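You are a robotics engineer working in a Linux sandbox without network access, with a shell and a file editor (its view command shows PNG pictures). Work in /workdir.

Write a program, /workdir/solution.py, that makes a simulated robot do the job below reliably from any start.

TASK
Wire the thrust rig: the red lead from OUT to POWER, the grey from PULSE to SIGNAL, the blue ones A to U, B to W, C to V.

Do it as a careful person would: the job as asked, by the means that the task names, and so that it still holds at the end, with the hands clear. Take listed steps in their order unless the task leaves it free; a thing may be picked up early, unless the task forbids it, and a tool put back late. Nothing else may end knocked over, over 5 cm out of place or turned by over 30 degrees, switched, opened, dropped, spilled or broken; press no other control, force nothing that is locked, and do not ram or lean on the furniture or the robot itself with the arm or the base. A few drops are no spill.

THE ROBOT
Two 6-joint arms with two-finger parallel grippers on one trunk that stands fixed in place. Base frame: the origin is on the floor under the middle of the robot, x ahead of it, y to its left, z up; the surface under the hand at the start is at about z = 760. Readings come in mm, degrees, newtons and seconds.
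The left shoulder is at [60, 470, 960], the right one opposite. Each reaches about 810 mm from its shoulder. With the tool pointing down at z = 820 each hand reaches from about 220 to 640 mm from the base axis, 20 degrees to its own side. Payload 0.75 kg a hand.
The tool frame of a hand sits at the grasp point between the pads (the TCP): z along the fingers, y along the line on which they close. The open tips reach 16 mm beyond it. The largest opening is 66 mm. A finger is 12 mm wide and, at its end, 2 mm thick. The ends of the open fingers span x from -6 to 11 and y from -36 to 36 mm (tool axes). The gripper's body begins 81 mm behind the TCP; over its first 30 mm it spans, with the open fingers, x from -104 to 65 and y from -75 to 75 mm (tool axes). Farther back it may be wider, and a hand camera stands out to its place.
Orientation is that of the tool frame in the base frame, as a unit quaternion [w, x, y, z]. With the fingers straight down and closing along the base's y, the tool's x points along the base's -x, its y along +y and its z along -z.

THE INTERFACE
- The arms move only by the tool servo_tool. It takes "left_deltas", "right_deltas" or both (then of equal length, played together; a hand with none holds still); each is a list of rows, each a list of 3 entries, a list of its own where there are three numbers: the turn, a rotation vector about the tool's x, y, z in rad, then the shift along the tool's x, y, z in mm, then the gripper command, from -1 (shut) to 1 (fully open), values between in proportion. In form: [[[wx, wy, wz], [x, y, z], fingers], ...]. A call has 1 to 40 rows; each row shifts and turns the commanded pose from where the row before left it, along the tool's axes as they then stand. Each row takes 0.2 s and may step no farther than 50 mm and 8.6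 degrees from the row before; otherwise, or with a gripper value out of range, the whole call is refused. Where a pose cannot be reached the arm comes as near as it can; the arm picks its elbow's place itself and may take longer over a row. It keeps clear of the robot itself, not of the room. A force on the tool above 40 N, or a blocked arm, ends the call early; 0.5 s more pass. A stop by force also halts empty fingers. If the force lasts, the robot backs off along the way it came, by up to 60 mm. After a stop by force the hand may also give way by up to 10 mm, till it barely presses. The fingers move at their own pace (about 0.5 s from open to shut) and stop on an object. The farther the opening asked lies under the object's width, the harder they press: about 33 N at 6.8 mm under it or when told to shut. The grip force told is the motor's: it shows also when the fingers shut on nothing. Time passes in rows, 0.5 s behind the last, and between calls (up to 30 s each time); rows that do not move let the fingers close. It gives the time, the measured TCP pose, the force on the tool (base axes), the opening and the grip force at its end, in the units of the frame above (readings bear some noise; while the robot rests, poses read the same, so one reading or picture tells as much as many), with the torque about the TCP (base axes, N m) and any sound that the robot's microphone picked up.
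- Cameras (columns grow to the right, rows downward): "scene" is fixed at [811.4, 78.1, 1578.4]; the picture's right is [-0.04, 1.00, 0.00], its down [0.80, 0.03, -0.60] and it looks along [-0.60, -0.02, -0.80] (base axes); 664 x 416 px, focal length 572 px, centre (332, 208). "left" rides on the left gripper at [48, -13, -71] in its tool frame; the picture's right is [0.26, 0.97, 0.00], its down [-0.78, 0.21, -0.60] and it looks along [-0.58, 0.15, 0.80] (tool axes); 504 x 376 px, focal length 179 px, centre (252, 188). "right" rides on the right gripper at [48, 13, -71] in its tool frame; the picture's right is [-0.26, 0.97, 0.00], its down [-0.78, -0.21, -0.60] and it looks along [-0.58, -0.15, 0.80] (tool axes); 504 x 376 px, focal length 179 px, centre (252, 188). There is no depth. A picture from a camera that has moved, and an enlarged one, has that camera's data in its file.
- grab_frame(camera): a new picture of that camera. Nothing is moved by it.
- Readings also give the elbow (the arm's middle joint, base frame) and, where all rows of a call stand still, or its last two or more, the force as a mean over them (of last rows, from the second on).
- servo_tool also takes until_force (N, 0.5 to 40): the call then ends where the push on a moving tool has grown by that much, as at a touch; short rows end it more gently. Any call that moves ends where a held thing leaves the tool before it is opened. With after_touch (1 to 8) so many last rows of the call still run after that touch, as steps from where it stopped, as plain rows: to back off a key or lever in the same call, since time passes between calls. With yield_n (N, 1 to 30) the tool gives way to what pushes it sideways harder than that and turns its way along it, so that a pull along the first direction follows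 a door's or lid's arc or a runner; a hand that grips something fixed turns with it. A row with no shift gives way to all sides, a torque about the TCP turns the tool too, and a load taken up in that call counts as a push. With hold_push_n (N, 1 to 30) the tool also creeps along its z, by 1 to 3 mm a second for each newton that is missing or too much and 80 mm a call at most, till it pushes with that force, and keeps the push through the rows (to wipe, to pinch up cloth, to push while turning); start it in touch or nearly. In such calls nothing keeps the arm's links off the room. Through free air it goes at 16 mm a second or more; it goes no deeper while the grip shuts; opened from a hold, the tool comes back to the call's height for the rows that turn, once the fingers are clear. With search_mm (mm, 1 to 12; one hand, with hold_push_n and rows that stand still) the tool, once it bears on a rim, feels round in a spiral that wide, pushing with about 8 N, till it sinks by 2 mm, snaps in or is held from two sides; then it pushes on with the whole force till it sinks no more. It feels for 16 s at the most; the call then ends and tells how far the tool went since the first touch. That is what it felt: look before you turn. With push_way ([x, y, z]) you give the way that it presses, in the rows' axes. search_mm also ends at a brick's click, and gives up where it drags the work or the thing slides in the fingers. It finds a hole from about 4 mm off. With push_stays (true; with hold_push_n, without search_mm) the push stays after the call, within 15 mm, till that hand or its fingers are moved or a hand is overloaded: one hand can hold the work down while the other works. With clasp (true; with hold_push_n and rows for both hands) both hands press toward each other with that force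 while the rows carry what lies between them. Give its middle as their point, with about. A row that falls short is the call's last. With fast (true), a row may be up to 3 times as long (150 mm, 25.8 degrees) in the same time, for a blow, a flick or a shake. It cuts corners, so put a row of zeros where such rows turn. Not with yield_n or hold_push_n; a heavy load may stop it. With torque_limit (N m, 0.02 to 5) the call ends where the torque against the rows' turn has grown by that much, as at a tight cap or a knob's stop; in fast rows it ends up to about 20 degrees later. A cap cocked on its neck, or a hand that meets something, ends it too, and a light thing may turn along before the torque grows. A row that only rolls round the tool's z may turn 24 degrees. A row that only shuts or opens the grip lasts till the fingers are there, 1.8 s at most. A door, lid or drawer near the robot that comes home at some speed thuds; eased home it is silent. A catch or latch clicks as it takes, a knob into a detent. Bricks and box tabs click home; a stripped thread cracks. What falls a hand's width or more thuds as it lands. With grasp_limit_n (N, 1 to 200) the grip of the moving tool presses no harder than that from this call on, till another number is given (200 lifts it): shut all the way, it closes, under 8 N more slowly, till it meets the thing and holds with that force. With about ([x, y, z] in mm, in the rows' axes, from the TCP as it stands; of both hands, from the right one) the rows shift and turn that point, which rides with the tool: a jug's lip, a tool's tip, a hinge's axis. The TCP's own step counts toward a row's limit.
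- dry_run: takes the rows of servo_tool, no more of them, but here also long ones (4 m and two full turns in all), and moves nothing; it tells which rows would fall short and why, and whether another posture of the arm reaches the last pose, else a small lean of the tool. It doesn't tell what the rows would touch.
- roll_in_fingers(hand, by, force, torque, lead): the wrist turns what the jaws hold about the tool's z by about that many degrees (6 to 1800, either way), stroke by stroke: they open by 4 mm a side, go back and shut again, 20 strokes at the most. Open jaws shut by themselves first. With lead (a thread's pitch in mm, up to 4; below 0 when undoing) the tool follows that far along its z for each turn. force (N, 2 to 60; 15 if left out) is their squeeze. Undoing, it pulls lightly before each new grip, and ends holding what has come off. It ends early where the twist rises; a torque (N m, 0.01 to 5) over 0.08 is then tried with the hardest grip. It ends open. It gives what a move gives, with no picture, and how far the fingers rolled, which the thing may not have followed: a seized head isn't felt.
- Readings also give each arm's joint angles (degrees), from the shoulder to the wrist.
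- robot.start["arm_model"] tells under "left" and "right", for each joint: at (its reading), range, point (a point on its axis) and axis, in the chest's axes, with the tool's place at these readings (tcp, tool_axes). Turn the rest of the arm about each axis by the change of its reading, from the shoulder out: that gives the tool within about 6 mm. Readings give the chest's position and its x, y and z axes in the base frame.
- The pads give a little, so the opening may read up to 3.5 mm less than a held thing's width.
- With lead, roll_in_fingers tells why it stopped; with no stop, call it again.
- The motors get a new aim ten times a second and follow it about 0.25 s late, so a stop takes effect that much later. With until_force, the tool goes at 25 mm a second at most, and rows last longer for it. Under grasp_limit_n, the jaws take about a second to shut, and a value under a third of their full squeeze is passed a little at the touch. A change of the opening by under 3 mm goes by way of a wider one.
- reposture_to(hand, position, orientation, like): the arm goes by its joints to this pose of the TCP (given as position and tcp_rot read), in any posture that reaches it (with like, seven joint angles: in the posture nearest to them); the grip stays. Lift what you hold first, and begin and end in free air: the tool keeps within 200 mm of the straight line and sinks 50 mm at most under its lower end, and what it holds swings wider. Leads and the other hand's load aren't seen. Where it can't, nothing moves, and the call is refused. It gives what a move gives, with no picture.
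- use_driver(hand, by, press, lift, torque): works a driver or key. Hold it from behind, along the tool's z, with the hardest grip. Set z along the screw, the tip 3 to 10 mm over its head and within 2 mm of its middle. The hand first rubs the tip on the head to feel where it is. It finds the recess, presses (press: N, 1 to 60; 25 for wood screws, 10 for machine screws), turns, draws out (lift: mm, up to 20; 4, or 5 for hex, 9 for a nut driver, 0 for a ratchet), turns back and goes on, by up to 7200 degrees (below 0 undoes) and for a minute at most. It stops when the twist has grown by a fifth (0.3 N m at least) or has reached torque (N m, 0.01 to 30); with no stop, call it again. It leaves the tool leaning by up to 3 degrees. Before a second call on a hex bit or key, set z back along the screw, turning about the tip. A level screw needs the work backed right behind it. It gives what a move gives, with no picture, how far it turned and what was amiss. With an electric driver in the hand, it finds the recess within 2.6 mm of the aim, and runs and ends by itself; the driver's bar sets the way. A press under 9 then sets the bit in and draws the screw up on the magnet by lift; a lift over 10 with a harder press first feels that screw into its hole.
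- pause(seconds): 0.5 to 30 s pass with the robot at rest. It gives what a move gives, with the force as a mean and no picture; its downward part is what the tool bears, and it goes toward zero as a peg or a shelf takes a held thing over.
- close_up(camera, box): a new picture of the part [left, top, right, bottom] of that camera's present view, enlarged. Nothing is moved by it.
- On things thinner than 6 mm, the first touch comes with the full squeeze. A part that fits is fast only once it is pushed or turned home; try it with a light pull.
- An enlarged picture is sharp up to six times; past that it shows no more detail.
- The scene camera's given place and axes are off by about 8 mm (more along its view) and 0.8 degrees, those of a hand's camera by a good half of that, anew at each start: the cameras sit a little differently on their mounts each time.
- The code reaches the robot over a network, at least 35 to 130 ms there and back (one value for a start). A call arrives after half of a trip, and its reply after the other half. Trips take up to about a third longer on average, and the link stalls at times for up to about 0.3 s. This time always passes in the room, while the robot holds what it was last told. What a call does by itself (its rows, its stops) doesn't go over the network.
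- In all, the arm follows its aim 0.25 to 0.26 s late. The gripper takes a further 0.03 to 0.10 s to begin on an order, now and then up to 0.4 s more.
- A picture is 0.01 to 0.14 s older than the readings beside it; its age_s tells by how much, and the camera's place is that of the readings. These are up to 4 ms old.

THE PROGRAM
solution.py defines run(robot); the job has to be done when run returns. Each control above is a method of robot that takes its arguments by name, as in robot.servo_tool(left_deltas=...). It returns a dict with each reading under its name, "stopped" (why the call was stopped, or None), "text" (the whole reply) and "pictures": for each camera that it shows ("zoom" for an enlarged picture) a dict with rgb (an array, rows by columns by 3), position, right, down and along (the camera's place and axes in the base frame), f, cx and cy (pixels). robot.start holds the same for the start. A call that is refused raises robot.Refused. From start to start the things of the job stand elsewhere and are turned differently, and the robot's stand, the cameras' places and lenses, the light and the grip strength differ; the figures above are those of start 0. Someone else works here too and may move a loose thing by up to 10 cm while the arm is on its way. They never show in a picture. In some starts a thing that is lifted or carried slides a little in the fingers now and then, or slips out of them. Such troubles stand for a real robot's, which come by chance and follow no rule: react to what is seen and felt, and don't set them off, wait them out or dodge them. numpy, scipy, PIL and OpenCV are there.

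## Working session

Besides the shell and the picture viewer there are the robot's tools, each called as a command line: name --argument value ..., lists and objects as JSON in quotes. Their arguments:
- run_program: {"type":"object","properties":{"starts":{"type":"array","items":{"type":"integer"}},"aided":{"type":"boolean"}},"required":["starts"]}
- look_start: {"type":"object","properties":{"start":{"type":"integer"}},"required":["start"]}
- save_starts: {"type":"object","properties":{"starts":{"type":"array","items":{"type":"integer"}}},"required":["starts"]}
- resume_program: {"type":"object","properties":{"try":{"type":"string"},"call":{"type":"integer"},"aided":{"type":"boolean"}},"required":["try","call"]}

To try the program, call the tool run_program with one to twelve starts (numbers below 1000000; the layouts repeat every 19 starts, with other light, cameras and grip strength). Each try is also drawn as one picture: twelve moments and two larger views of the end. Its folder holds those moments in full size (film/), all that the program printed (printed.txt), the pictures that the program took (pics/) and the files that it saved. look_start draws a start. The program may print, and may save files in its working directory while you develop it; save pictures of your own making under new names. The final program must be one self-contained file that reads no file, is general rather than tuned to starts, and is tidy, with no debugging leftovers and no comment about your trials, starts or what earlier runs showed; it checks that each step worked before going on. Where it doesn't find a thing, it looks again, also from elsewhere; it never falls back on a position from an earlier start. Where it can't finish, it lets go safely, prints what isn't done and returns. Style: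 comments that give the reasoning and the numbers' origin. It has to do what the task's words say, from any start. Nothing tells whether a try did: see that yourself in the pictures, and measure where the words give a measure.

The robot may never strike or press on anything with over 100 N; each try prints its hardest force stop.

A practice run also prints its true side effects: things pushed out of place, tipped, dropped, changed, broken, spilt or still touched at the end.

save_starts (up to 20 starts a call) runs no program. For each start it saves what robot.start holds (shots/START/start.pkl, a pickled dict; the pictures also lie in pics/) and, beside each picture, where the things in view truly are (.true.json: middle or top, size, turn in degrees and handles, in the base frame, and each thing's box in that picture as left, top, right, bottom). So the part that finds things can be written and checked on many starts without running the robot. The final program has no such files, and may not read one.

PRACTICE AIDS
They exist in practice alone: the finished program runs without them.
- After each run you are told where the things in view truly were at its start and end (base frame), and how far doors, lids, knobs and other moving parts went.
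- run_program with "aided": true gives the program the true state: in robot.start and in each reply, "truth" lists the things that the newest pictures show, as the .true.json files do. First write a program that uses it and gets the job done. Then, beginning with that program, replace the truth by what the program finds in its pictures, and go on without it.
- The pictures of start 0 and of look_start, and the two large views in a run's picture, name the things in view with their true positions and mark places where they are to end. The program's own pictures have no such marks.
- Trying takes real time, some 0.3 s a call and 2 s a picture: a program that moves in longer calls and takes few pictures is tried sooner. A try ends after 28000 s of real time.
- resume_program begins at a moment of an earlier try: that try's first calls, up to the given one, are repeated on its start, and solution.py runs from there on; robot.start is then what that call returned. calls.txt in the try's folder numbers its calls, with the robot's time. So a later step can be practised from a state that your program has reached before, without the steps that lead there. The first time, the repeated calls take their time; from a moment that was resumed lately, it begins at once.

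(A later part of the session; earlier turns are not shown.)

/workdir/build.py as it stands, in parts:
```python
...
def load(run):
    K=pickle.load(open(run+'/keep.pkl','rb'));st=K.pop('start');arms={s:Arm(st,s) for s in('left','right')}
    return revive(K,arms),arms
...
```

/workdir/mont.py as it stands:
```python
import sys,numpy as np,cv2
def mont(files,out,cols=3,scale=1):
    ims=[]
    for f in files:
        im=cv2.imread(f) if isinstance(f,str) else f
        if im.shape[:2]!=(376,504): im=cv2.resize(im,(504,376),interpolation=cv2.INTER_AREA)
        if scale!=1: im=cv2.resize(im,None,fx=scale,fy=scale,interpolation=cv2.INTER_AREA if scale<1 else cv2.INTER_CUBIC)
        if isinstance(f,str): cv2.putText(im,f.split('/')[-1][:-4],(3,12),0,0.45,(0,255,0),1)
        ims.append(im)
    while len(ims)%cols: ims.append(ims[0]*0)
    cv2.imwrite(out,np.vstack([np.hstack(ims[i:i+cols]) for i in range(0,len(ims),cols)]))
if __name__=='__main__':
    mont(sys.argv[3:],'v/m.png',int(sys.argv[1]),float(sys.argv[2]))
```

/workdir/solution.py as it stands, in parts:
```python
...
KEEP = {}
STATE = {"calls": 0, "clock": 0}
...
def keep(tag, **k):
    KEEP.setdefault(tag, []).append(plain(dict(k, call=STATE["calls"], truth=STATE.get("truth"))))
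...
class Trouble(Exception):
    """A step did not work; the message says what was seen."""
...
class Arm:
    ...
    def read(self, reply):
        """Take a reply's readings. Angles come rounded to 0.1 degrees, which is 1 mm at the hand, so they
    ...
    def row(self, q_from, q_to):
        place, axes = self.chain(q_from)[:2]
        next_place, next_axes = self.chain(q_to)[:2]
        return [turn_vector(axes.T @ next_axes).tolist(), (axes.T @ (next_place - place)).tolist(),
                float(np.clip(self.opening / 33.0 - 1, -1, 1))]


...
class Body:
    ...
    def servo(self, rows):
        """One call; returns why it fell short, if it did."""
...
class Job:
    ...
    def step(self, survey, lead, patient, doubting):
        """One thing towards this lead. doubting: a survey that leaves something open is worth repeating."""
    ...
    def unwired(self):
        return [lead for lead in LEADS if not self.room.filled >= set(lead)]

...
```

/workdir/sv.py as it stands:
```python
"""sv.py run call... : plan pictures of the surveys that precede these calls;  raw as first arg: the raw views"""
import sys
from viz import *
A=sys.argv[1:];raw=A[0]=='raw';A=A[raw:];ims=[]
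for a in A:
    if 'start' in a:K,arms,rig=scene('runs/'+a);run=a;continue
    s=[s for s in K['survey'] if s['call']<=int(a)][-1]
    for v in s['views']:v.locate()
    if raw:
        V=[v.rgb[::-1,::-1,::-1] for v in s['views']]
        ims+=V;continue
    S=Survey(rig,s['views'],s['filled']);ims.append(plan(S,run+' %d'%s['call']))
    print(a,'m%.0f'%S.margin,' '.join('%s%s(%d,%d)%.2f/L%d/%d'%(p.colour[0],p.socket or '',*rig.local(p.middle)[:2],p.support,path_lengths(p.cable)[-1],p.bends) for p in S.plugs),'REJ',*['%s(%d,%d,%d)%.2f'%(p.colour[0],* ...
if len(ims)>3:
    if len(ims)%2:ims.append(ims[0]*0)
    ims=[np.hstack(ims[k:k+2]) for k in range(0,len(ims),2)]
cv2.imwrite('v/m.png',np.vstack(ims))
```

View /workdir/v/m.png

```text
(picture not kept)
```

```bash
cd /workdir && ls exp; cat src/05_dbg.py; cat build.py; cat viz.py | head -70; cat sc.py; grep -l -i resum exp/* | head
```

```text
cal.py
common.py
dims.py
e1.py
e2.py
e3.py
layonly.py
resid.py
search.py
surv.py
import pickle, time, os
import numpy as np
np.set_printoptions(precision=2, suppress=True, linewidth=200)
LOG = []
RADII = []
PIN_STATS = []
KEEP = {}
STATE = {"calls": 0, "clock": 0}
def log(level, *a):
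    LOG.append((level, "[%d %.0fs] " % (STATE["calls"], STATE["clock"]) + " ".join("%.2f" % x if isinstance(x, float) else str(x) for x in a)))
def log_reply(r, short):
    STATE["clock"] = r["clock"]
    extra = {k: v for k, v in r.items() if not k.startswith(("left_", "right_", "chest")) and k not in ("clock", "text", "pictures", "truth", "stopped", "stops so far") and "allow" not in k}
    if short or extra: log(1, "REPLY", r["stopped"], extra)
class Spy:
    def __init__(s, robot): s.r = robot; s.start = robot.start; s.Refused = robot.Refused
    def __getattr__(s, n):
        f = getattr(s.r, n)
        def g(**k):
            o = f(**k); STATE["calls"] += 1
            if o.get("truth") and o.get("pictures"): STATE["truth"] = o["truth"]
            return o
        return g
def plain(o):
    if type(o).__name__ == "View":
        return dict(VIEW=1, side=o.arm.side, jpg=cv2.imencode(".jpg", o.rgb, [cv2.IMWRITE_JPEG_QUALITY, 97, cv2.IMWRITE_JPEG_SAMPLING_FACTOR, cv2.IMWRITE_JPEG_SAMPLING_FACTOR_444])[1], **{k: v for k, v in o.__dict__.items() if k in ("nominal_f", "centre", "width", "q", "tcp", "tool", "place", "axes", "f")})
    if type(o).__name__ == "Plug": return dict(PLUG=1, **{k: plain(v) for k, v in o.__dict__.items() if k != 'mate'})
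    if isinstance(o, dict): return {k: plain(v) for k, v in o.items()}
    if isinstance(o, (list, tuple)): return [plain(v) for v in o]
    if isinstance(o, np.ndarray): return o.copy()
    return o
def keep(tag, **k):
    KEEP.setdefault(tag, []).append(plain(dict(k, call=STATE["calls"], truth=STATE.get("truth"))))
def flush():
    open("log.txt", "w").write("\n".join("%d %s" % l for l in LOG))
    pickle.dump(KEEP, open("keep.pkl", "wb"))
"""build.py dbg|final|<exp file>: concatenates src/ into solution.py (and lib.py for offline use)."""
import sys,glob,re
mode=sys.argv[1]
parts=[open(f).read().rstrip()+'\n' for f in sorted(glob.glob('src/*.py')) if 'dbg' not in f]
code='\n\n'.join(parts);dbg=open('src/05_dbg.py').read()
open('lib.py','w').write(dbg+code+'''
def revive(o,arms):
    if isinstance(o,dict):
        if 'VIEW' in o:
            v=View.__new__(View);v.__dict__.update(o);v.arm=arms[o['side']];v.rgb=cv2.imdecode(o['jpg'],1);return v
        if 'PLUG' in o:
            v=Plug.__new__(Plug);v.__dict__.update({k:revive(x,arms) for k,x in o.items()});return v
        return {k:revive(x,arms) for k,x in o.items()}
    if isinstance(o,list):return [revive(x,arms) for x in o]
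    return o
def load(run):
    K=pickle.load(open(run+'/keep.pkl','rb'));st=K.pop('start');arms={s:Arm(st,s) for s in('left','right')}
    return revive(K,arms),arms
''')
if mode=='final':
    code=''.join(l for l in code.splitlines(True) if not l.rstrip().endswith('# DBG'))
else:
    if mode!='dbg':code+='\n\n'+open(mode).read()
    code=dbg+code+'''
_run=run
def run(robot):
    KEEP['start']={k:v for k,v in robot.start.items()};t=time.time();c=time.process_time()
    try:_run(Spy(robot))
    except Exception:
        import traceback;log(0,traceback.format_exc());print(traceback.format_exc()[-900:])
    finally:log(0,'real',time.time()-t,'cpu',time.process_time()-c);flush()
'''
open('solution.py','w').write(code)
from lib import *
from mont import mont
import glob
def last(s): return sorted(glob.glob(f'runs/*_start{s}'))[-1]
def draw(v,*plugs,text=None):
    im=v.rgb[...,::-1].copy()
    for p,c in zip(plugs,itertools.cycle([(0,255,0),(0,255,255),(255,0,255)])):
        if p is None:continue
        for u in v.project(p.outline(v)[0]):
            if v.inside(u):cv2.circle(im,tuple((u*8).round().astype(int)),8,c,-1,cv2.LINE_AA,3)
        if v.inside(v.project(p.tip)):cv2.circle(im,tuple(v.project(p.tip).round().astype(int)),3,c,1)
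    if text:cv2.putText(im,str(text),(4,20),0,.7,(0,255,0),2)
    return im
def scene(run):
    K,arms=load(run);e=K['end'][-1]
    for k in arms:arms[k].errors=e['errors'][k]
    rig=Rig((arms['left'],arms['right']));rig.state=e['rig'];return K,arms,rig
def plan(S,text=''):
    rig=S.rig;x,y=np.meshgrid(np.arange(70,-226,-1.),np.arange(500,-490,-1.),indexing='ij');G=rig.world(np.stack([x,y,x*0-31],-1))
    best=np.zeros(x.shape);im=np.zeros(x.shape+(3,))
    for v in S.views:
        px=v.project(G);w=v.inside(px)*(-unit(G-v.place)[...,2])*(pixel_values(behind_fingers(v,2),px.reshape(-1,2)).reshape(x.shape)==0);m=w>best;im[m]=v.sample(G)[m];best=np.maximum(best,w)
    im=np.ascontiguousarray(im[...,::-1].astype(np.uint8))
    P=lambda p:tuple(int(round(k)) for k in(500-rig.local(p)[1],70-rig.local(p)[0]))
    for c,pts in S.clouds.items():
        for p in pts:cv2.circle(im,P(p),1 if p[2]-rig.table>14 else 0,{'red':(255,255,255),'grey':(0,0,0),'blue':(0,255,255)}[c],-1)
    for p in S.plugs:
        cv2.arrowedLine(im,P(p.tail),P(p.tip),(0,160,0) if p.socket else (0,255,0),1,cv2.LINE_AA,tipLength=.2)
        if p.mate:cv2.line(im,P(p.middle),P(p.mate.middle),(255,0,255) if p.cable is not None else (0,0,0),1)
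    cv2.putText(im,str(text),(4,20),0,.6,(0,255,0),2);return im
"""sc.py run from to : scene pictures kept during lays"""
import sys
from viz import *
K,arms,rig=scene('runs/'+sys.argv[1]);a,b=int(sys.argv[2]),int(sys.argv[3])
S=[s for s in K['scene'] if a<=s['call']<=b]
ims=[]
for s in S:
    im=np.ascontiguousarray(s['rgb'][...,::-1]);cv2.putText(im,str(s['call']),(4,20),0,.7,(0,255,0),2)
    ims.append(np.vstack([im[:340],cv2.resize(s['v'].rgb[...,::-1],(664,495))[:400]]))
while len(ims)%3:ims.append(ims[0]*0)
cv2.imwrite('v/m.png',np.vstack([np.hstack(ims[k:k+3]) for k in range(0,len(ims),3)]))
```

```bash
cd /workdir && cat src/40_plug.py | sed -n 1,75p; grep -n "def \|class " src/30_rig.py
```

```text
# ---------------------------------------------------------------------------------------------------
# Plugs in pictures
# ---------------------------------------------------------------------------------------------------

# A plug, measured in enlarged pictures. Its frame sits in the middle of the shoulder that comes to lie
# against the box, x along the pin. Behind the square body a round boot leads into the cable.
BODY_LENGTH = 25.0
BODY_HALF = 6.5
BOOT_LENGTH = 9.0
PIN_LENGTH = {"red": 10.5, "grey": 14.5, "blue": 12.5}
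PIN_RADIUS = {"red": 3.0, "grey": 1.8, "blue": 2.0}


def plug_solids(length=BODY_LENGTH, half=BODY_HALF, bevel=1.1, boot=BOOT_LENGTH, thick=4.5, thin=2.9):
    """Corner points of the plug's two convex parts, the body and the boot."""
    signs = np.array(list(itertools.product((-1, 1), repeat=3)))
    body = [signs * (np.array([length / 2, half, half]) - bevel * (1 - face)) for face in np.eye(3)]
    around = np.arange(12) * 30 * DEG
    rims = [np.column_stack([np.full(12, x), radius * np.cos(around), radius * np.sin(around)])
            for x, radius in ((-length, thick), (-length - boot, thin))]
    return np.vstack(body) - [length / 2, 0, 0], np.vstack(rims)


SOLIDS = plug_solids()


def ramp(value, zero, one):
    return np.clip((value - zero) / (one - zero), 0, 1)


def likeness(rgb, colour):
    """From 0 to 1, how much each pixel looks like a lead of this colour. Ratios of the channels are used
    since exposure varies: blue to red is about 0.55 on the wood, 1.05 on grey and over 2 on blue."""
    r, g, b = np.moveaxis(np.log(np.asarray(rgb, np.float32) + 8), -1, 0)
    if colour == "red":
        return ramp(r - g, 0.45, 0.7) * ramp(g - b, 0.55, 0.35)
    if colour == "blue":
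        return ramp(b - r, 0.3, 0.55) * ramp(b - g, 0.1, 0.25)
    return (ramp(b - r, -0.33, -0.17) * ramp(b - r, 0.42, 0.28) * ramp(np.abs(g - (r + b) / 2), 0.2, 0.1)
            * ramp(g, np.log(55), np.log(85)))


class Plug:
    """A plug's pose. support is the share of its outline that the pictures bore out."""

    def __init__(self, colour, place, axes, support=0.0):
        self.colour, self.place, self.axes, self.support = colour, np.array(place, float), np.array(axes), support
        self.socket = self.mate = self.cable = None
        self.traced = False

    def at(self, along):
        return self.place + np.multiply.outer(along, self.axes[:, 0])

    @property
    def middle(self):
        return self.at(-BODY_LENGTH / 2)

    @property
    def tip(self):
        return self.at(PIN_LENGTH[self.colour])

    @property
    def tail(self):
        return self.at(-BODY_LENGTH - BOOT_LENGTH)

    @property
    def heading(self):
        return np.arctan2(self.axes[1, 0], self.axes[0, 0])

    def carried(self, shift, spin):
        return Plug(self.colour, shift + spin @ self.place, spin @ self.axes, self.support)

    def distance(self, points):
        """Roughly how far points are from the plug. Height counts little, as the views leave it unsure."""
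        beyond = np.abs((points - self.place) @ self.axes + [16, 0, 0]) - [16, BODY_HALF, BODY_HALF]
5:def ring_shade(rgb, colour):
11:def ring_match(shade, pixels_per_mm):
19:def peaks(score, least, spacing, most):
25:def spot_rings(view):
54:def finger_corners(view):
76:class Rig:
83:    def __init__(self, arms):
89:    def yaw(self):
93:    def axes(self):
98:    def table(self):
101:    def world(self, local):
104:    def local(self, points):
107:    def socket(self, name):
110:    def measure_ring(self, view, name, reach):
146:    def sight(self, view, reach=4.0, names=SOCKETS):
155:    def fit(self, rounds=2):
183:    def linearise(self, view, pixels):
```

```bash
cd /workdir && cat > mkres.py <<'EOF'
"""mkres.py RUN CALL body.py : builds solution.py that resumes RUN at CALL with its calibration; body.py defines go(job)"""
import sys,pickle,base64,subprocess,zlib,numpy as np
run,call,body=sys.argv[1:4]
K=pickle.load(open('runs/%s/keep.pkl'%run,'rb'));st=K['start']
st={k:v for k,v in st.items() if k not in('text','truth')}
st['pictures']={k:dict(v,rgb=np.zeros_like(v['rgb'])) for k,v in st['pictures'].items()}
e=[e for e in K['end'] if e['call']<=int(call)+30][-1];f=[s for s in K['survey'] if s['call']<=int(call)+30][-1]['filled']
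blob=base64.b64encode(zlib.compress(pickle.dumps((st,e['rig'],e['errors'],f)))).decode()
open('exp/_res.py','w').write('''
import base64,zlib
def run(robot):
    st,state,errors,filled=pickle.loads(zlib.decompress(base64.b64decode("%s")))
    robot.start=st;KEEP['start']=st;STATE['calls']=%s
    job=Job(robot);job.rig.state=state;job.room.filled=set(filled)
    for a in job.arms:a.errors=errors[a.side];a.opening=6.0
    job.body.servo({a.side+"_deltas":[a.row(a.q,a.q)] for a in job.arms})
    for a in job.arms:a.aim=a.q.copy()
    job.find_rig=lambda:None;job.calibrate=lambda arm:None
    go(job)
def film(job):
    r=job.body.robot.close_up(camera="scene",box=[130,40,610,300])
    keep("film",rgb=np.array(r["pictures"]["zoom"]["rgb"],np.uint8))
'''%(blob,call)+open(body).read())
subprocess.run(['python3','build.py','exp/_res.py'])
EOF
cat > fm.py <<'EOF'
"""fm.py run [from to [cols]] : film frames"""
import sys,pickle,cv2,numpy as np
K=pickle.load(open('runs/%s/keep.pkl'%sys.argv[1],'rb'));F=K['film']
a,b=(int(sys.argv[2]),int(sys.argv[3])) if len(sys.argv)>3 else (0,99)
n=int(sys.argv[4]) if len(sys.argv)>4 else 3
ims=[]
for k,s in list(enumerate(F))[a:b]:
    im=np.ascontiguousarray(s['rgb'][::-1,::-1,::-1]);im=cv2.resize(im,None,fx=1560/n/im.shape[1],fy=1560/n/im.shape[1],interpolation=cv2.INTER_AREA);cv2.putText(im,'%d c%d'%(k,s['call']),(4,20),0,.6,(0,255,0),2);ims.append(im)
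while len(ims)%n:ims.append(ims[0]*0)
cv2.imwrite('v/m.png',np.vstack([np.hstack(ims[k:k+n]) for k in range(0,len(ims),n)]));print(len(F))
EOF
cat > exp/g1.py <<'EOF'
def go(job):
    carry=job.carry
    def filmed(*a):
        play=job.body.play
        def p(paths):
            n=len(next(iter(paths.values())))
            for k in range(0,n,4):
                play({arm:path[k:k+4] for arm,path in paths.items()});film(job)
        job.body.play=p
        carry(*a)
        job.body.play=play
        raise Trouble("end")
    job.carry=filmed
    survey=job.survey()
    try: job.step(survey,job.unwired()[0],True,False)
    except Trouble as t: print(t)
EOF
python3 mkres.py 015_start19 352 exp/g1.py
```

```text
(no output)
```

resume_program --try "015_start19" --call 352

```text
start 19: the program ran to its end; ended at 488 s after 42 calls; force stops 0; side effects: tr plug1a is still touched; picture: runs/016_start19/film.png
truly, at the start (base frame, mm): red rig lead middle [377.0, 275.0, 762.0]; red rig plug middle [346.0, 374.0, 766.0], turned 116.0 degrees; red rig plug middle [385.0, 379.0, 766.0], turned 84.0 degrees; grey rig lead middle [315.0, 238.0, 762.0]; grey rig plug middle [262.0, 330.0, 766.0], turned 94.0 degrees; grey rig plug middle [300.0, 343.0, 766.0], turned 121.0 degrees; blue rig lead middle [336.0, 7.0, 762.0]; blue rig plug middle [278.0, 95.0, 766.0], turned 97.0 degrees; blue rig plug middle [315.0, 111.0, 766.0], turned 125.0 degrees; blue rig lead middle [395.0, -219.0, 762.0]; blue rig plug middle [356.0, -124.0, 766.0], turned 82.0 degrees; blue rig plug middle [380.0, -114.0, 766.0], turned 126.0 degrees; blue rig lead middle [315.0, -192.0, 762.0]; blue rig plug middle [256.0, -101.0, 766.0], turned 105.0 degrees;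 blue rig plug middle [295.0, -92.0, 766.0], turned -155.0 degrees; transmitter bind button middle [624.0, 157.0, 802.0], slid to -0.0 (shut 0.0, open 2.0)
truly, at the end (base frame, mm): red rig lead middle [319.0, 202.0, 780.0]; red rig plug middle [411.0, 285.0, 797.0], turned -144.0 degrees; red rig plug middle [411.0, 123.0, 796.0], turned -146.0 degrees; grey rig lead middle [227.0, 227.0, 715.0]; grey rig plug middle [332.0, 194.0, 822.0], turned -70.0 degrees; grey rig plug middle [213.0, 234.0, 543.0], turned 34.0 degrees; blue rig lead middle [311.0, -108.0, 762.0]; blue rig plug middle [281.0, -6.0, 766.0], turned 34.0 degrees; blue rig plug middle [340.0, -4.0, 766.0], turned 127.0 degrees; blue rig lead middle [342.0, -284.0, 762.0]; blue rig plug middle [346.0, -183.0, 766.0], turned 7.0 degrees; blue rig plug middle [378.0, -183.0, 766.0], turned 71.0 degrees; blue rig lead middle [269.0, -352.0, 762.0]; blue rig plug middle [250.0, -245.0, 766.0], turned 70.0 degrees; blue rig plug middle [312.0, -254.0, 766.0], turned 95.0 degrees; motor arm middle [333.0, -504.0, 754.0], turned 2.0 degrees
truly, parts that move: transmitter bind button slides from 0 (shut) to 2 (open) mm: -0 at the start, -0 to -0 on the way, -0 at the end; fourth motor turns from 0 (shut) to 360 (open) degrees: 0 at the start, 0 to 0 on the way, 0 at the end
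end
```

```bash
cd /workdir && python3 fm.py 016_start19
```

```text
7
```

View /workdir/v/m.png

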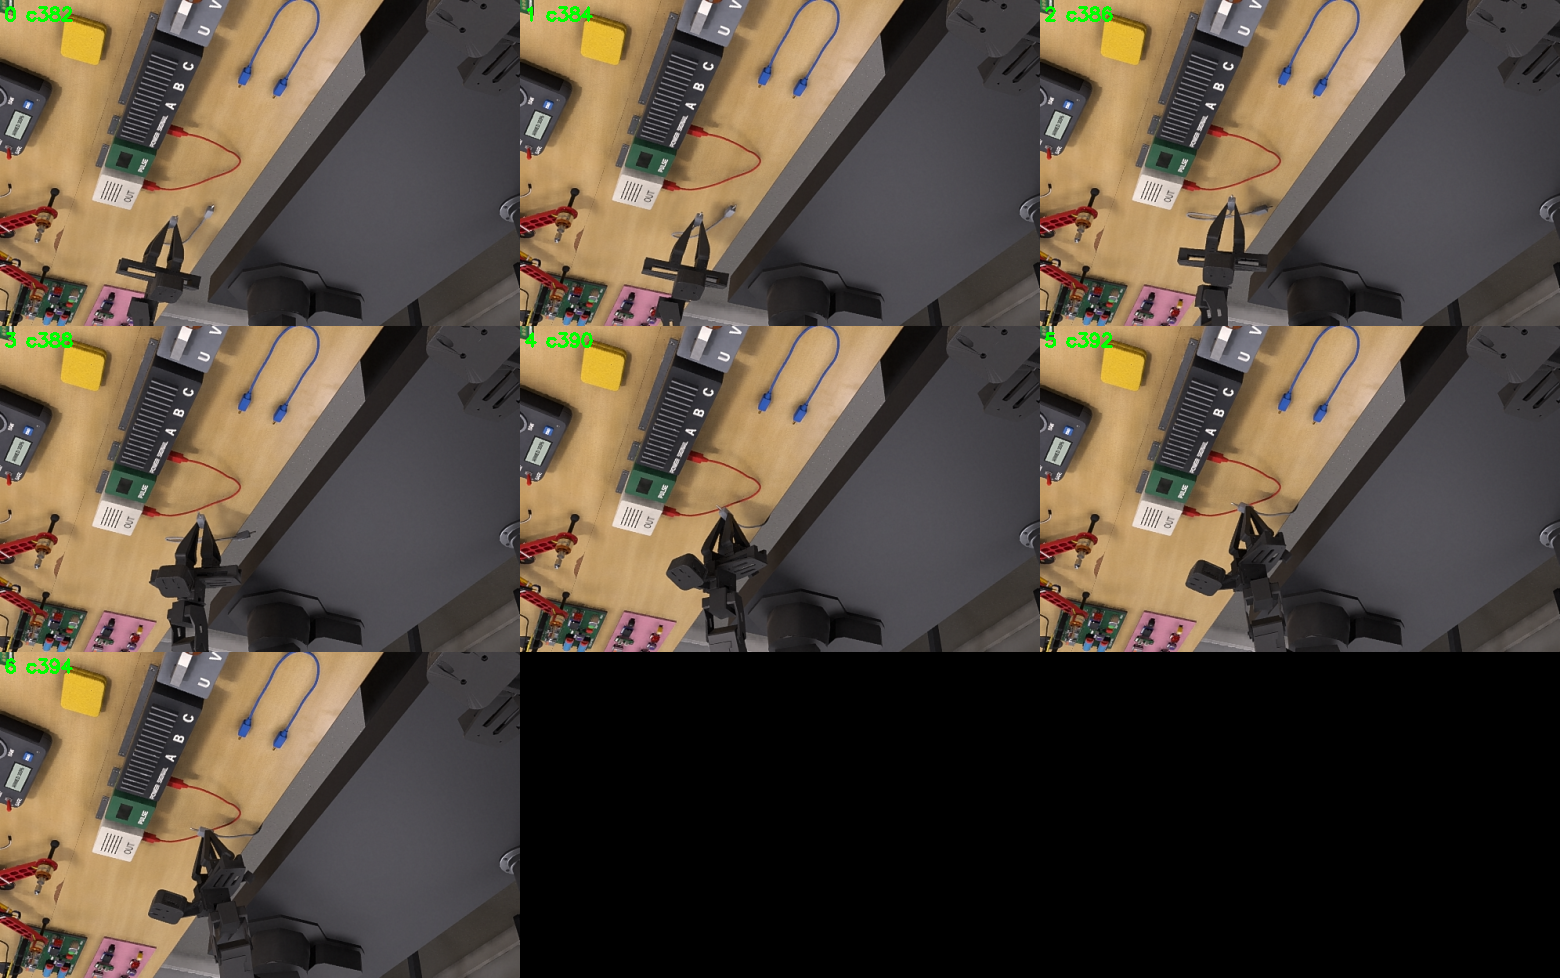

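```bash
cd /workdir; python3 sv.py 015_start23 82 215 251 015_start22 82 015_start20 406 462; awk -F'[][ ]' '$3>=350 && $3<=385' runs/015_start20/log.txt | grep -v "^2" | cut -c1-220 | tail -22
```

```text
82 m158 r(-56,299)0.45/L311/47 r(-89,321)0.41/L311/47 g(-162,230)0.53/L316/138 g(-122,230)0.41/L316/138 b(-153,-83)0.66/L312/48 b(-136,-187)0.63/L311/29 b(-96,-181)0.62/L311/29 b(-95,60)0.62/L343/183 b(-60,43)0.56/L343/183 b(-111,-77)0.38/L312/48 REJ
215 m223 r(-56,299)0.53/L309/41 r(-90,321)0.47/L309/41 g(-162,230)0.57/L315/99 g(-122,230)0.48/L315/99 b(-42,-242)0.83/L297/193 b(-81,-240)0.73/L297/193 b(-111,-302)0.64/L311/29 b(-169,-297)0.59/L311/29 b(-90,-82)0.52/L313/38 b(-140,-47)0.48/L313/38 REJ
251 m399 r(-57,177)0.46/L310/44 r(-111,184)0.36/L310/44 g(-149,111)0.40/L76/0 b(-42,-242)0.78/L309/41 b(-81,-240)0.68/L309/41 b(-111,-302)0.65/L311/29 b(-169,-297)0.58/L311/29 b(-90,-82)0.46/L313/34 b(-140,-47)0.45/L313/34 REJ
82 m164 r(-19,336)0.85/L256/0 g(-166,286)0.75/L313/30 g(-126,288)0.71/L313/30 b(-44,-4)0.84/L314/107 b(-32,-154)0.73/L315/66 b(-117,-78)0.66/L312/33 b(-84,-7)0.66/L314/107 b(-156,-85)0.63/L312/33 b(-70,-164)0.60/L315/66 REJ
406 m160 rOUT(-12,244)0.99/L310/41 rPOWER(-12,83)1.00/L310/41 g(-38,143)0.73/L137/0 b(-27,-242)0.78/L313/31 b(-82,-221)0.72/L313/31 b(-184,-297)0.68/L312/25 b(-119,-291)0.67/L312/25 b(-141,-49)0.58/L312/28 b(-83,-58)0.51/L312/28 REJ r(-12,245,38)0.67 r(-13,83,35)0.74
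462 m160 rOUT(-12,244)0.95/L310/38 rPOWER(-12,83)1.00/L310/38 g(-125,347)0.65/L97/0 b(-27,-242)0.73/L314/31 b(-82,-221)0.68/L314/31 b(-119,-291)0.63/L313/29 b(-184,-297)0.61/L313/29 b(-141,-49)0.59/L312/29 b(-83,-57)0.54/L312/29 REJ r(-12,245,38)0.64 r(-13,85,34)0.68 r(-13,82,35)0.55
0 [350 416s] SURVEY m160 rOUT(-12,244,35.0|0 s1.00 L310/30) rPOWER(-12,83,35.0|0 s1.00 L310/30) g(-88,321,6.5|-91 s0.73 L309/30) g(-164,330,6.5|-93 s0.70 L309/30) b(-184,-297,8.7|92 s0.71 L314/29) b(-27,-242,6.5|78 s0.70
1 [350 416s] first end 1.90
0 [350 416s] PLUG PULSE [-88.09 321.93] cost 0.00 left pitch 20 open 26 pad [-13.  -2.] lean 0 roll 0
1 [352 428s] hover [ 0.07  0.4  -0.1 ] 6.40 [0.04 0.88] 0.94
1 [354 429s] hover [ 0.12  0.52 -0.39] 6.11 [3.12 0.97] 0.93
1 [355 431s] down [-0.34 -0.29 -1.04]
0 [357 434s] width 11.90
1 [361 442s] held [-0.8  -0.59 -0.83] [ 0.15 -0.37 -0.23] 1.00 [-0.13 -0.42 -2.14] [ 0.1  -0.47 -0.37] 1.00 11.90
1 [363 445s] advance [-8.5  0.   0. ] 0.00 -> [-7.78 -0.65  0.05] [-0.13 -0.32  0.52] [-13.2  10.9   1.1] snap
1 [364 446s] advance [-5  0  0] 0.00 -> [-6.58  0.17 -1.18] [-0.1  -0.28  0.76] [-12.3  10.7   3.5] snap
1 [365 446s] pin None [np.float64(0.0860252991420738), np.float64(0.0)]
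1 [366 448s] advance [-3.  0.  0.] 0.00 -> [-2.93 -0.09 -0.63] [-0.31 -0.47  1.13] [-12.2  11.7   1.5] snap
1 [367 449s] advance [-1.2  0.   0. ] 0.00 -> [-1.69 -0.5   0.37] [-0.45 -0.59  1.21] [-13.9  10.4   2.4] snap
1 [368 451s] advance [4. 0. 0.] 0.00 -> [ 3.68 -0.27  1.28] [-0.69 -0.87  1.64] [-12.7  10.5   2.6] snap
1 [369 452s] advance [12.5  0.   0. ] 0 -> [ 7.92 -0.1   0.98] [-0.99 -0.76  2.13] [-16.3   9.    4.8] 
1 [370 455s] advance [14.5  0.   0. ] 8 -> [10.75 -0.85  0.72] [-1.12 -0.82  2.3 ] [-28.4  13.    3.4] 
1 [371 457s] advance [14.5  0.   0. ] 14 -> [10.93 -1.04  0.7 ] [-1.34 -0.64  2.44] [-16.8  -3.5  -8.5] 
1 [372 461s] advance [14.5  0.   0. ] 19 -> [12.02 -0.77  1.25] [-1.47 -0.56  2.43] [-23.6   2.6 -10.2] 
1 [373 464s] advance [14.5  0.   0. ] 23 -> [13.56 -0.71  1.73] [-1.61 -0.66  2.32] [-29.7   2.8 -10.6] 
1 [375 466s] REPLY stopped in row 6 (left hand): the force on the tool passed its limit at 40 N (the readings are from after the stop); the commanded pose is now the measured one {'stopped in row 6 (left hand)': 'the for
0 [376 467s] TROUBLE a move ended early: stopped in row 6 (left hand): the force on the tool passed its limit at 40 N (the readings are from after the stop); the commanded pose is now the measured one
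1 [377 468s] REPLY stopped in row 4 (left hand): the force on the tool passed its limit at 40 N (the readings are from after the stop); the commanded pose is now the measured one {'stopped in row 4 (left hand)': 'the for
```

View /workdir/v/m.png

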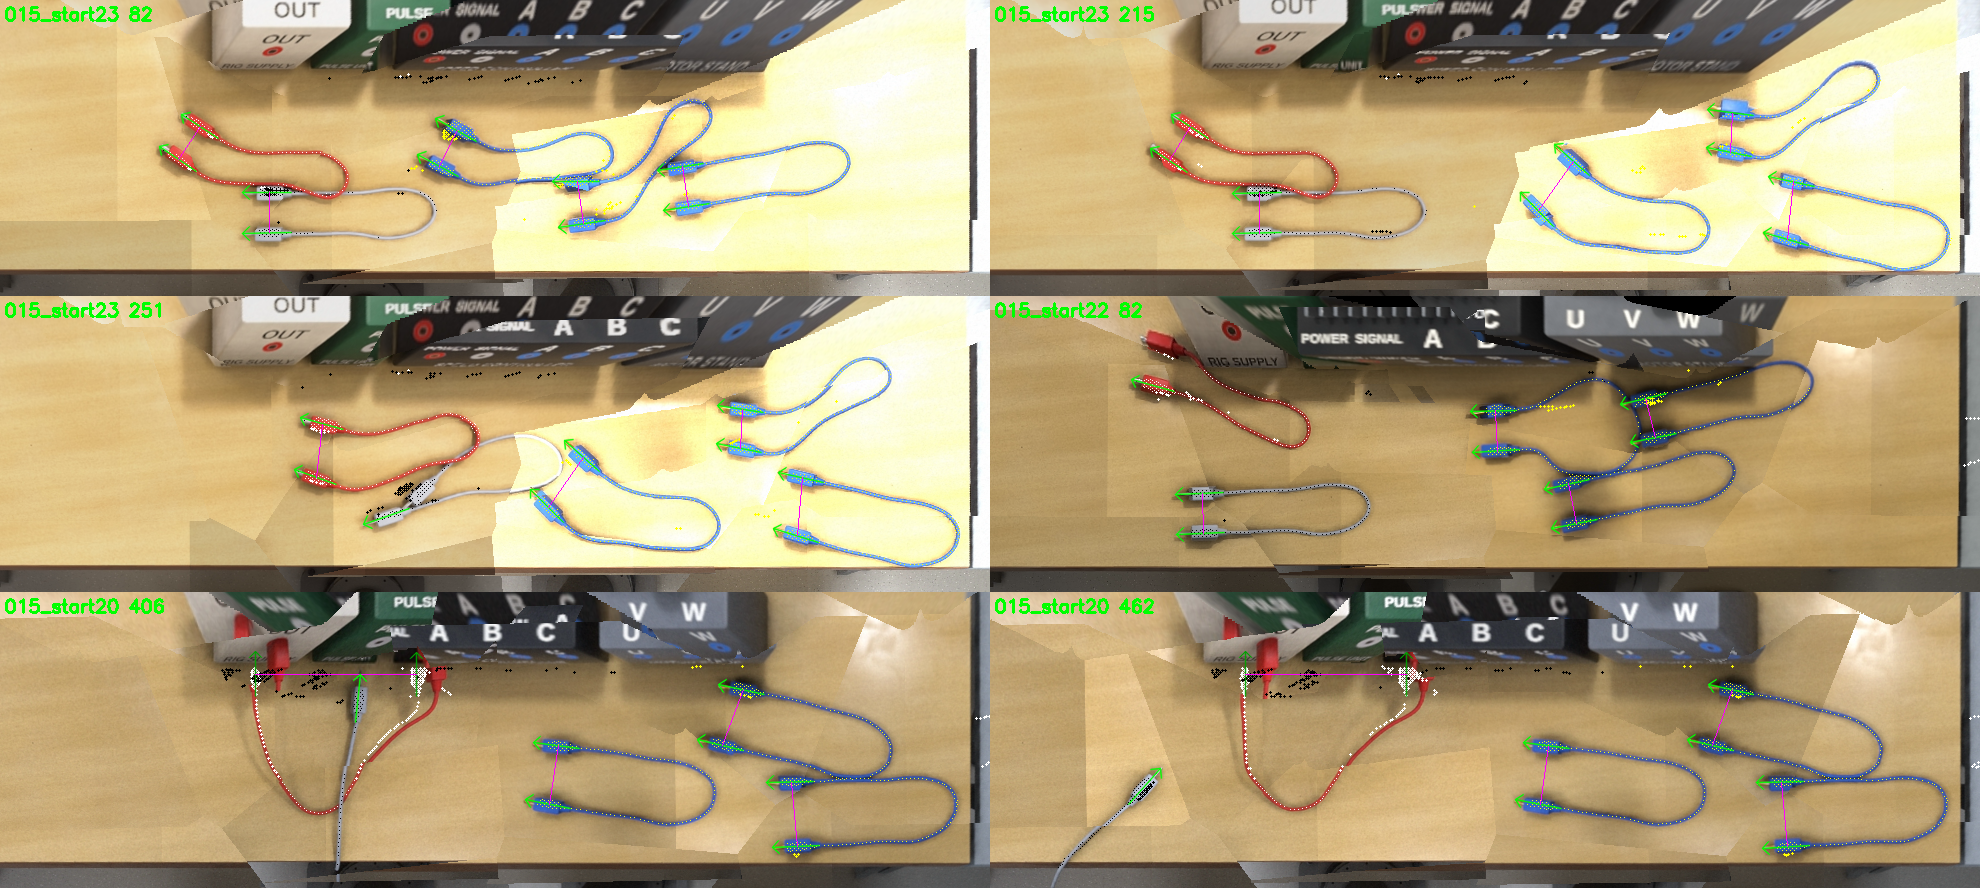

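```bash
cd /workdir && cat nv.py; python3 nv.py held,near 015_start20 350 380; for s in 19 20 21 22 23 24 25 26; do grep -E "pin |SEATED" runs/015_start$s/log.txt | sed -E 's/np.float64//g; s/([0-9]\.[0-9]{2})[0-9]+/\1/g' | cut -c1-100 | tr '\n' ' '; echo; done; sed -n 76,200p src/40_plug.py
```

```text
"""nv.py tag[,tag] run from to [run from to ...]: kept close views"""
import sys
from viz import *
A=sys.argv[2:];ims=[]
for run,a,b in zip(A[::3],A[1::3],A[2::3]):
    K,arms,rig=scene('runs/'+run)
    for h in sorted([h for t in sys.argv[1].split(',') for h in K.get(t,[]) if int(a)<=h['call']<=int(b)],key=lambda h:h['call']):
        v=h['v'];im=draw(v,h.get('g'),h.get('f'),h.get('s'))
        for u in v.project(h['pts']) if 'pts' in h else ():cv2.circle(im,tuple(u.round().astype(int)),2,(0,255,0),-1)
        if 'name' in h:cv2.drawMarker(im,tuple(v.project(rig.socket(h['name'].split()[0])).round().astype(int)),(0,0,255),0,9)
        im=np.ascontiguousarray(im[::-1,::-1]);cv2.putText(im,'%s %d %s'%(run[9:],h['call'],h.get('name','')),(4,24),0,.8,(0,255,0),2);ims.append(im)
mont(ims[:12],'v/m.png',min(len(ims),4 if len(ims)>6 else 3),.7 if len(ims)>6 else .85)
1 [278 365s] pin None [(1.72), (0.0)] 0 [284 376s] SEATED POWER 0 14 1 [322 420s] pin None [(0.46), (0.0)] 0 [329 433s] SEATED OUT 0 19 1 [367 480s] pin [ 0.   -0.15 -0.4 ] [(9.36), (0.0)] 0 [373 491s] SEATED PULSE 0 14 
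1 [278 344s] pin [ 0.01 -0.6  -0.8 ] [(5.28), (0.0)] 0 [283 352s] SEATED OUT 0 8 1 [321 390s] pin [ 0.    0.15 -0.4 ] [(10.56), (0.0)] 0 [327 402s] SEATED POWER 0 14 1 [365 446s] pin None [(0.08), (0.0)] 1 [477 574s] pin [-0.01 -0.14  1.6 ] [(12.21), (0.0)] 0 [483 585s] SEATED PULSE 0 14 
1 [242 315s] pin [ 0.  -0.  -0.2] [(4.17), (0.0)] 0 [247 323s] SEATED POWER 0 8 1 [285 367s] pin [ 0.   0.3 -0.2] [(5.20), (0.0)] 0 [290 375s] SEATED OUT 0 8 1 [328 421s] pin [-0.   0.   0.2] [(7.08), (0.0)] 1 [339 434s] pin [-0.    0.15  0.2 ] [(10.47), (0.0)] 1 [350 446s] pin [ 0.   0.3 -0.2] [(8.73), (0.0)] 0 [356 458s] SEATED PULSE 2 14 
1 [403 410s] pin [-0.    0.45 -0.4 ] [(7.37), (0.0)] 0 [408 419s] SEATED POWER 0 8 1 [446 460s] pin [-0.02  0.9   0.2 ] [(14.19), (0.0)] 0 [452 470s] SEATED OUT 0 14 1 [490 514s] pin [-0.01  0.3   0.6 ] [(13.75), (0.0)] 0 [496 525s] SEATED PULSE 0 14 
1 [266 304s] pin [ 0.    0.22 -0.63] [(4.75), (0.23)] 0 [271 312s] SEATED POWER 0 8 1 [309 353s] pin None [(2.01), (0.0)] 0 [314 361s] SEATED OUT 0 8 
1 [278 337s] pin [ 0.    0.29 -0.6 ] [(5.02), (0.38)] 0 [284 348s] SEATED POWER 0 14 1 [322 390s] pin [-0.    0.15 -0.2 ] [(7.54), (0.0)] 0 [328 400s] SEATED OUT 0 14 1 [366 446s] pin [ 0.01 -0.6   0.21] [(13.47), (0.0)] 0 [373 460s] SEATED PULSE 0 19 
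1 [242 320s] pin [ 0.  -0.3  0.2] [(6.10), (0.0)] 0 [248 332s] SEATED POWER 0 14 1 [286 376s] pin None [(0.0), (0.0)] 0 [292 387s] SEATED OUT 0 14 1 [330 436s] pin [ 0.  -0.3  0.4] [(12.40), (0.0)] 0 [337 451s] SEATED PULSE 0 19 
1 [278 368s] pin [-0.   0.3 -0. ] [(9.82), (0.0)] 0 [283 376s] SEATED OUT 0 8 1 [321 418s] pin None [(1.28), (0.0)] 0 [326 427s] SEATED POWER 0 8 1 [364 474s] pin [-0.01  0.45 -0.4 ] [(5.65), (0.0)] 1 [375 487s] pin [ 0.    0.14 -0.4 ] [(11.32), (0.0)] 1 [386 500s] pin [ 0.    0.15 -0.6 ] [(7.55), (0.0)] 0 [391 508s] SEATED PULSE 2 8 
        return np.linalg.norm(np.maximum(beyond, 0) * [1, 1, 0.3], axis=-1)

    def outline(self, view):
        """Points every millimetre along the silhouette in a view, and its outward normals in the picture."""
        solids = [solid @ self.axes.T + self.place for solid in SOLIDS]
        hulls = []
        for solid in solids:
            corners = solid[cv2.convexHull(view.project(solid).astype(np.float32), returnPoints=False).ravel()]
            pixels = view.project(corners)
            sides = np.roll(pixels, -1, 0) - pixels
            hulls.append((corners, pixels, np.linalg.norm(sides, axis=1), unit(sides[:, ::-1] * [1, -1])))
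        scale = view.f / max((self.middle - view.place) @ view.axes[:, 2], 10.0)
        points, normals = [], []
        for (corners, _, lengths, outwards), (_, other, _, other_outwards) in zip(hulls, hulls[::-1]):
            ends = np.cumsum(lengths)
            marks = np.arange(scale / 2, min(ends[-1], 200 * scale), scale)
            side = np.searchsorted(ends, marks)
            back = ((ends[side] - marks) / lengths[side])[:, None]
            along = back * corners[side] + (1 - back) * np.roll(corners, -1, 0)[side]
            free = ((view.project(along)[:, None] - other) * other_outwards).sum(2).max(1) > 0.7 * scale
            points.append(along[free])
            normals.append(outwards[side][free])
        return np.vstack(points), np.vstack(normals), scale


def find_edges(view, colour, points, normals, scale, reach):
    """For each outline point, how many mm outwards the plug's colour ends, and how clearly (0 to 1)."""
    steps = np.arange(-reach - 1.2, reach + 1.21, 0.15)
    pixels = view.project(points)[:, None] + normals[:, None] * (steps * scale)[:, None]
    along = normals[:, None, ::-1] * [1, -1] * 0.35 * scale
    seen = np.mean([cv2.remap(view.rgb, (pixels + k * along).astype(np.float32), None, cv2.INTER_LINEAR,
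                              borderMode=cv2.BORDER_REPLICATE) for k in (-1, 0, 1)], 0)
    seen = ndimage.gaussian_filter1d(seen, 1.5, axis=1)
    like = likeness(seen, colour)
    change = np.linalg.norm(np.sqrt(seen[:, 10:-6]) - np.sqrt(seen[:, 6:-10]), axis=2)
    inner, outer = np.maximum(like[:, :-16], like[:, 3:-13]), like[:, 16:]
    strength = change * inner * (1 - (0.6 if colour == "grey" else 0.9) * outer)
    steps = steps[8:-8]
    best = (strength * np.exp(-0.5 * (steps / reach) ** 2)).argmax(1)
    rows = np.arange(len(best))
    near = np.clip(best[:, None] + np.arange(-3, 4), 0, len(steps) - 1)
    weights = strength[rows[:, None], near] ** 2 + 1e-9
    clear = ramp(strength[rows, best], 0.15, 0.6) * view.inside(pixels[:, len(steps) // 2], 3)
    return (steps[near] * weights).sum(1) / weights.sum(1), clear


def fit_plug(guess, views, spread, reaches=(4, 3, 2, 1.5, 1, 1), hidden=None):
    """Pull a plug's outline onto the edges in the views. spread tells how far the guess may be off: along
    the plug's axes at its middle (mm), then about them (degrees). hidden(view, points) marks covered points."""
    plug = Plug(guess.colour, guess.place, guess.axes)
    stiffness = 1 / (np.array(spread) * ([1] * 3 + [DEG] * 3)) ** 2
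    for reach in reaches:
        moved = np.r_[guess.axes.T @ (plug.middle - guess.middle), turn_vector(guess.axes.T @ plug.axes)]
        normal, pull, borne = np.diag(stiffness), -stiffness * moved, []
        for view in views:
            points, normals, scale = plug.outline(view)
            shown = view.inside(view.project(points), 3)
            if hidden:
                shown &= ~hidden(view, points)
            if shown.sum() < 8:
                continue
            points, normals = points[shown], normals[shown]
            offsets, clear = find_edges(view, plug.colour, points, normals, scale, reach)
            slopes = np.column_stack([((view.project(points + 0.1 * axis) - view.project(points)) * normals).sum(1)
                                      for axis in guess.axes.T]) / (0.1 * scale)
            jac = np.hstack([slopes, cross((points - plug.middle) @ guess.axes, slopes)])
            weights = clear / (1 + (offsets / (0.35 * reach)) ** 2) / 0.5 ** 2
            normal += (jac.T * weights) @ jac
            pull = pull + (jac.T * weights) @ offsets
            borne.extend(clear * (np.abs(offsets) < 0.6))
        step = np.linalg.solve(normal, pull)
        middle = plug.middle + guess.axes @ step[:3]
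        plug.axes = turn(guess.axes @ step[3:]) @ plug.axes
        plug.place = middle + plug.axes[:, 0] * BODY_LENGTH / 2
        plug.support = float(np.sum(borne) / max(len(borne), 30))
    return plug


def lying_plug(colour, middle, heading):
    axes = turn(UP * heading)
    return Plug(colour, middle + axes[:, 0] * BODY_LENGTH / 2, axes)


def pin_offset(view, plug, hole, face):
    """How far a held plug's pin is from where it is thought to be, from its silhouette on the socket's ring;
    None where too little of it shows. face: the two directions in the box's front."""
    steps = np.arange(-7.5, 7.6, 0.25)
    flat = np.stack(np.meshgrid(steps, steps), -1).reshape(-1, 2)
    radii = np.linalg.norm(flat, axis=1)
    points = hole + flat[(radii > PIN_RADIUS[plug.colour] + 1.5) & (radii < RING_RADIUS - 0.7)] @ face
    seen = view.sample(points[None])[0]
    eye = (view.place - plug.tip) @ plug.axes
    rays = unit(points - view.place) @ plug.axes
    between_fingers = np.abs((points - plug.tip) @ plug.axes[:, 1]) < 4.8
    over_body = eye[2] - rays[:, 2] / rays[:, 0] * (eye[0] + PIN_LENGTH[plug.colour]) > BODY_HALF
    shown = between_fingers & over_body
    above = shown & ((points - hole) @ plug.axes[:, 2] > 0)
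    if above.sum() < 50:
        return None
    ring = np.median(seen[above], 0)
    # Shade only dims the ring a little; the metal has another hue, or mirrors the dark box.
    other = np.maximum(ramp(np.linalg.norm(unit(seen) - unit(ring), axis=1), 0.1, 0.25),
                       ramp(seen.sum(1) / ring.sum(), 0.65, 0.45))[shown]
    rays, radius = rays[shown], PIN_RADIUS[plug.colour]
    shifts = np.array(list(itertools.product([0], np.arange(-3, 3.1, 0.15), np.arange(-3, 3.1, 0.2))))
    ends = shifts - [radius + 0.3, 0, 0] - eye  # the middle of the pin's rounded end
    along_ray = ends @ rays.T
    back = np.minimum((along_ray * rays[:, 0] - ends[:, :1]) / (1 - rays[:, 0] ** 2), 0)
    gaps = (ends ** 2).sum(1)[:, None] + 2 * back * ends[:, :1] + back ** 2 - (along_ray + back * rays[:, 0]) ** 2
    outside = np.sqrt(np.maximum(gaps, 0)) - radius
    area = ramp(outside, 0.15, -0.15) @ (2 * other - 1) * 0.25 ** 2
    spill = (np.abs(outside - 0.9) < 0.5) @ other * 0.25 ** 2
    best = np.argmax(area - spill - 0.1 * (shifts ** 2).sum(1))
    PIN_STATS[:] = area[best], spill[best]  # DBG
    return plug.axes @ shifts[best] if area[best] > 3 + 2 * spill[best] else None
```

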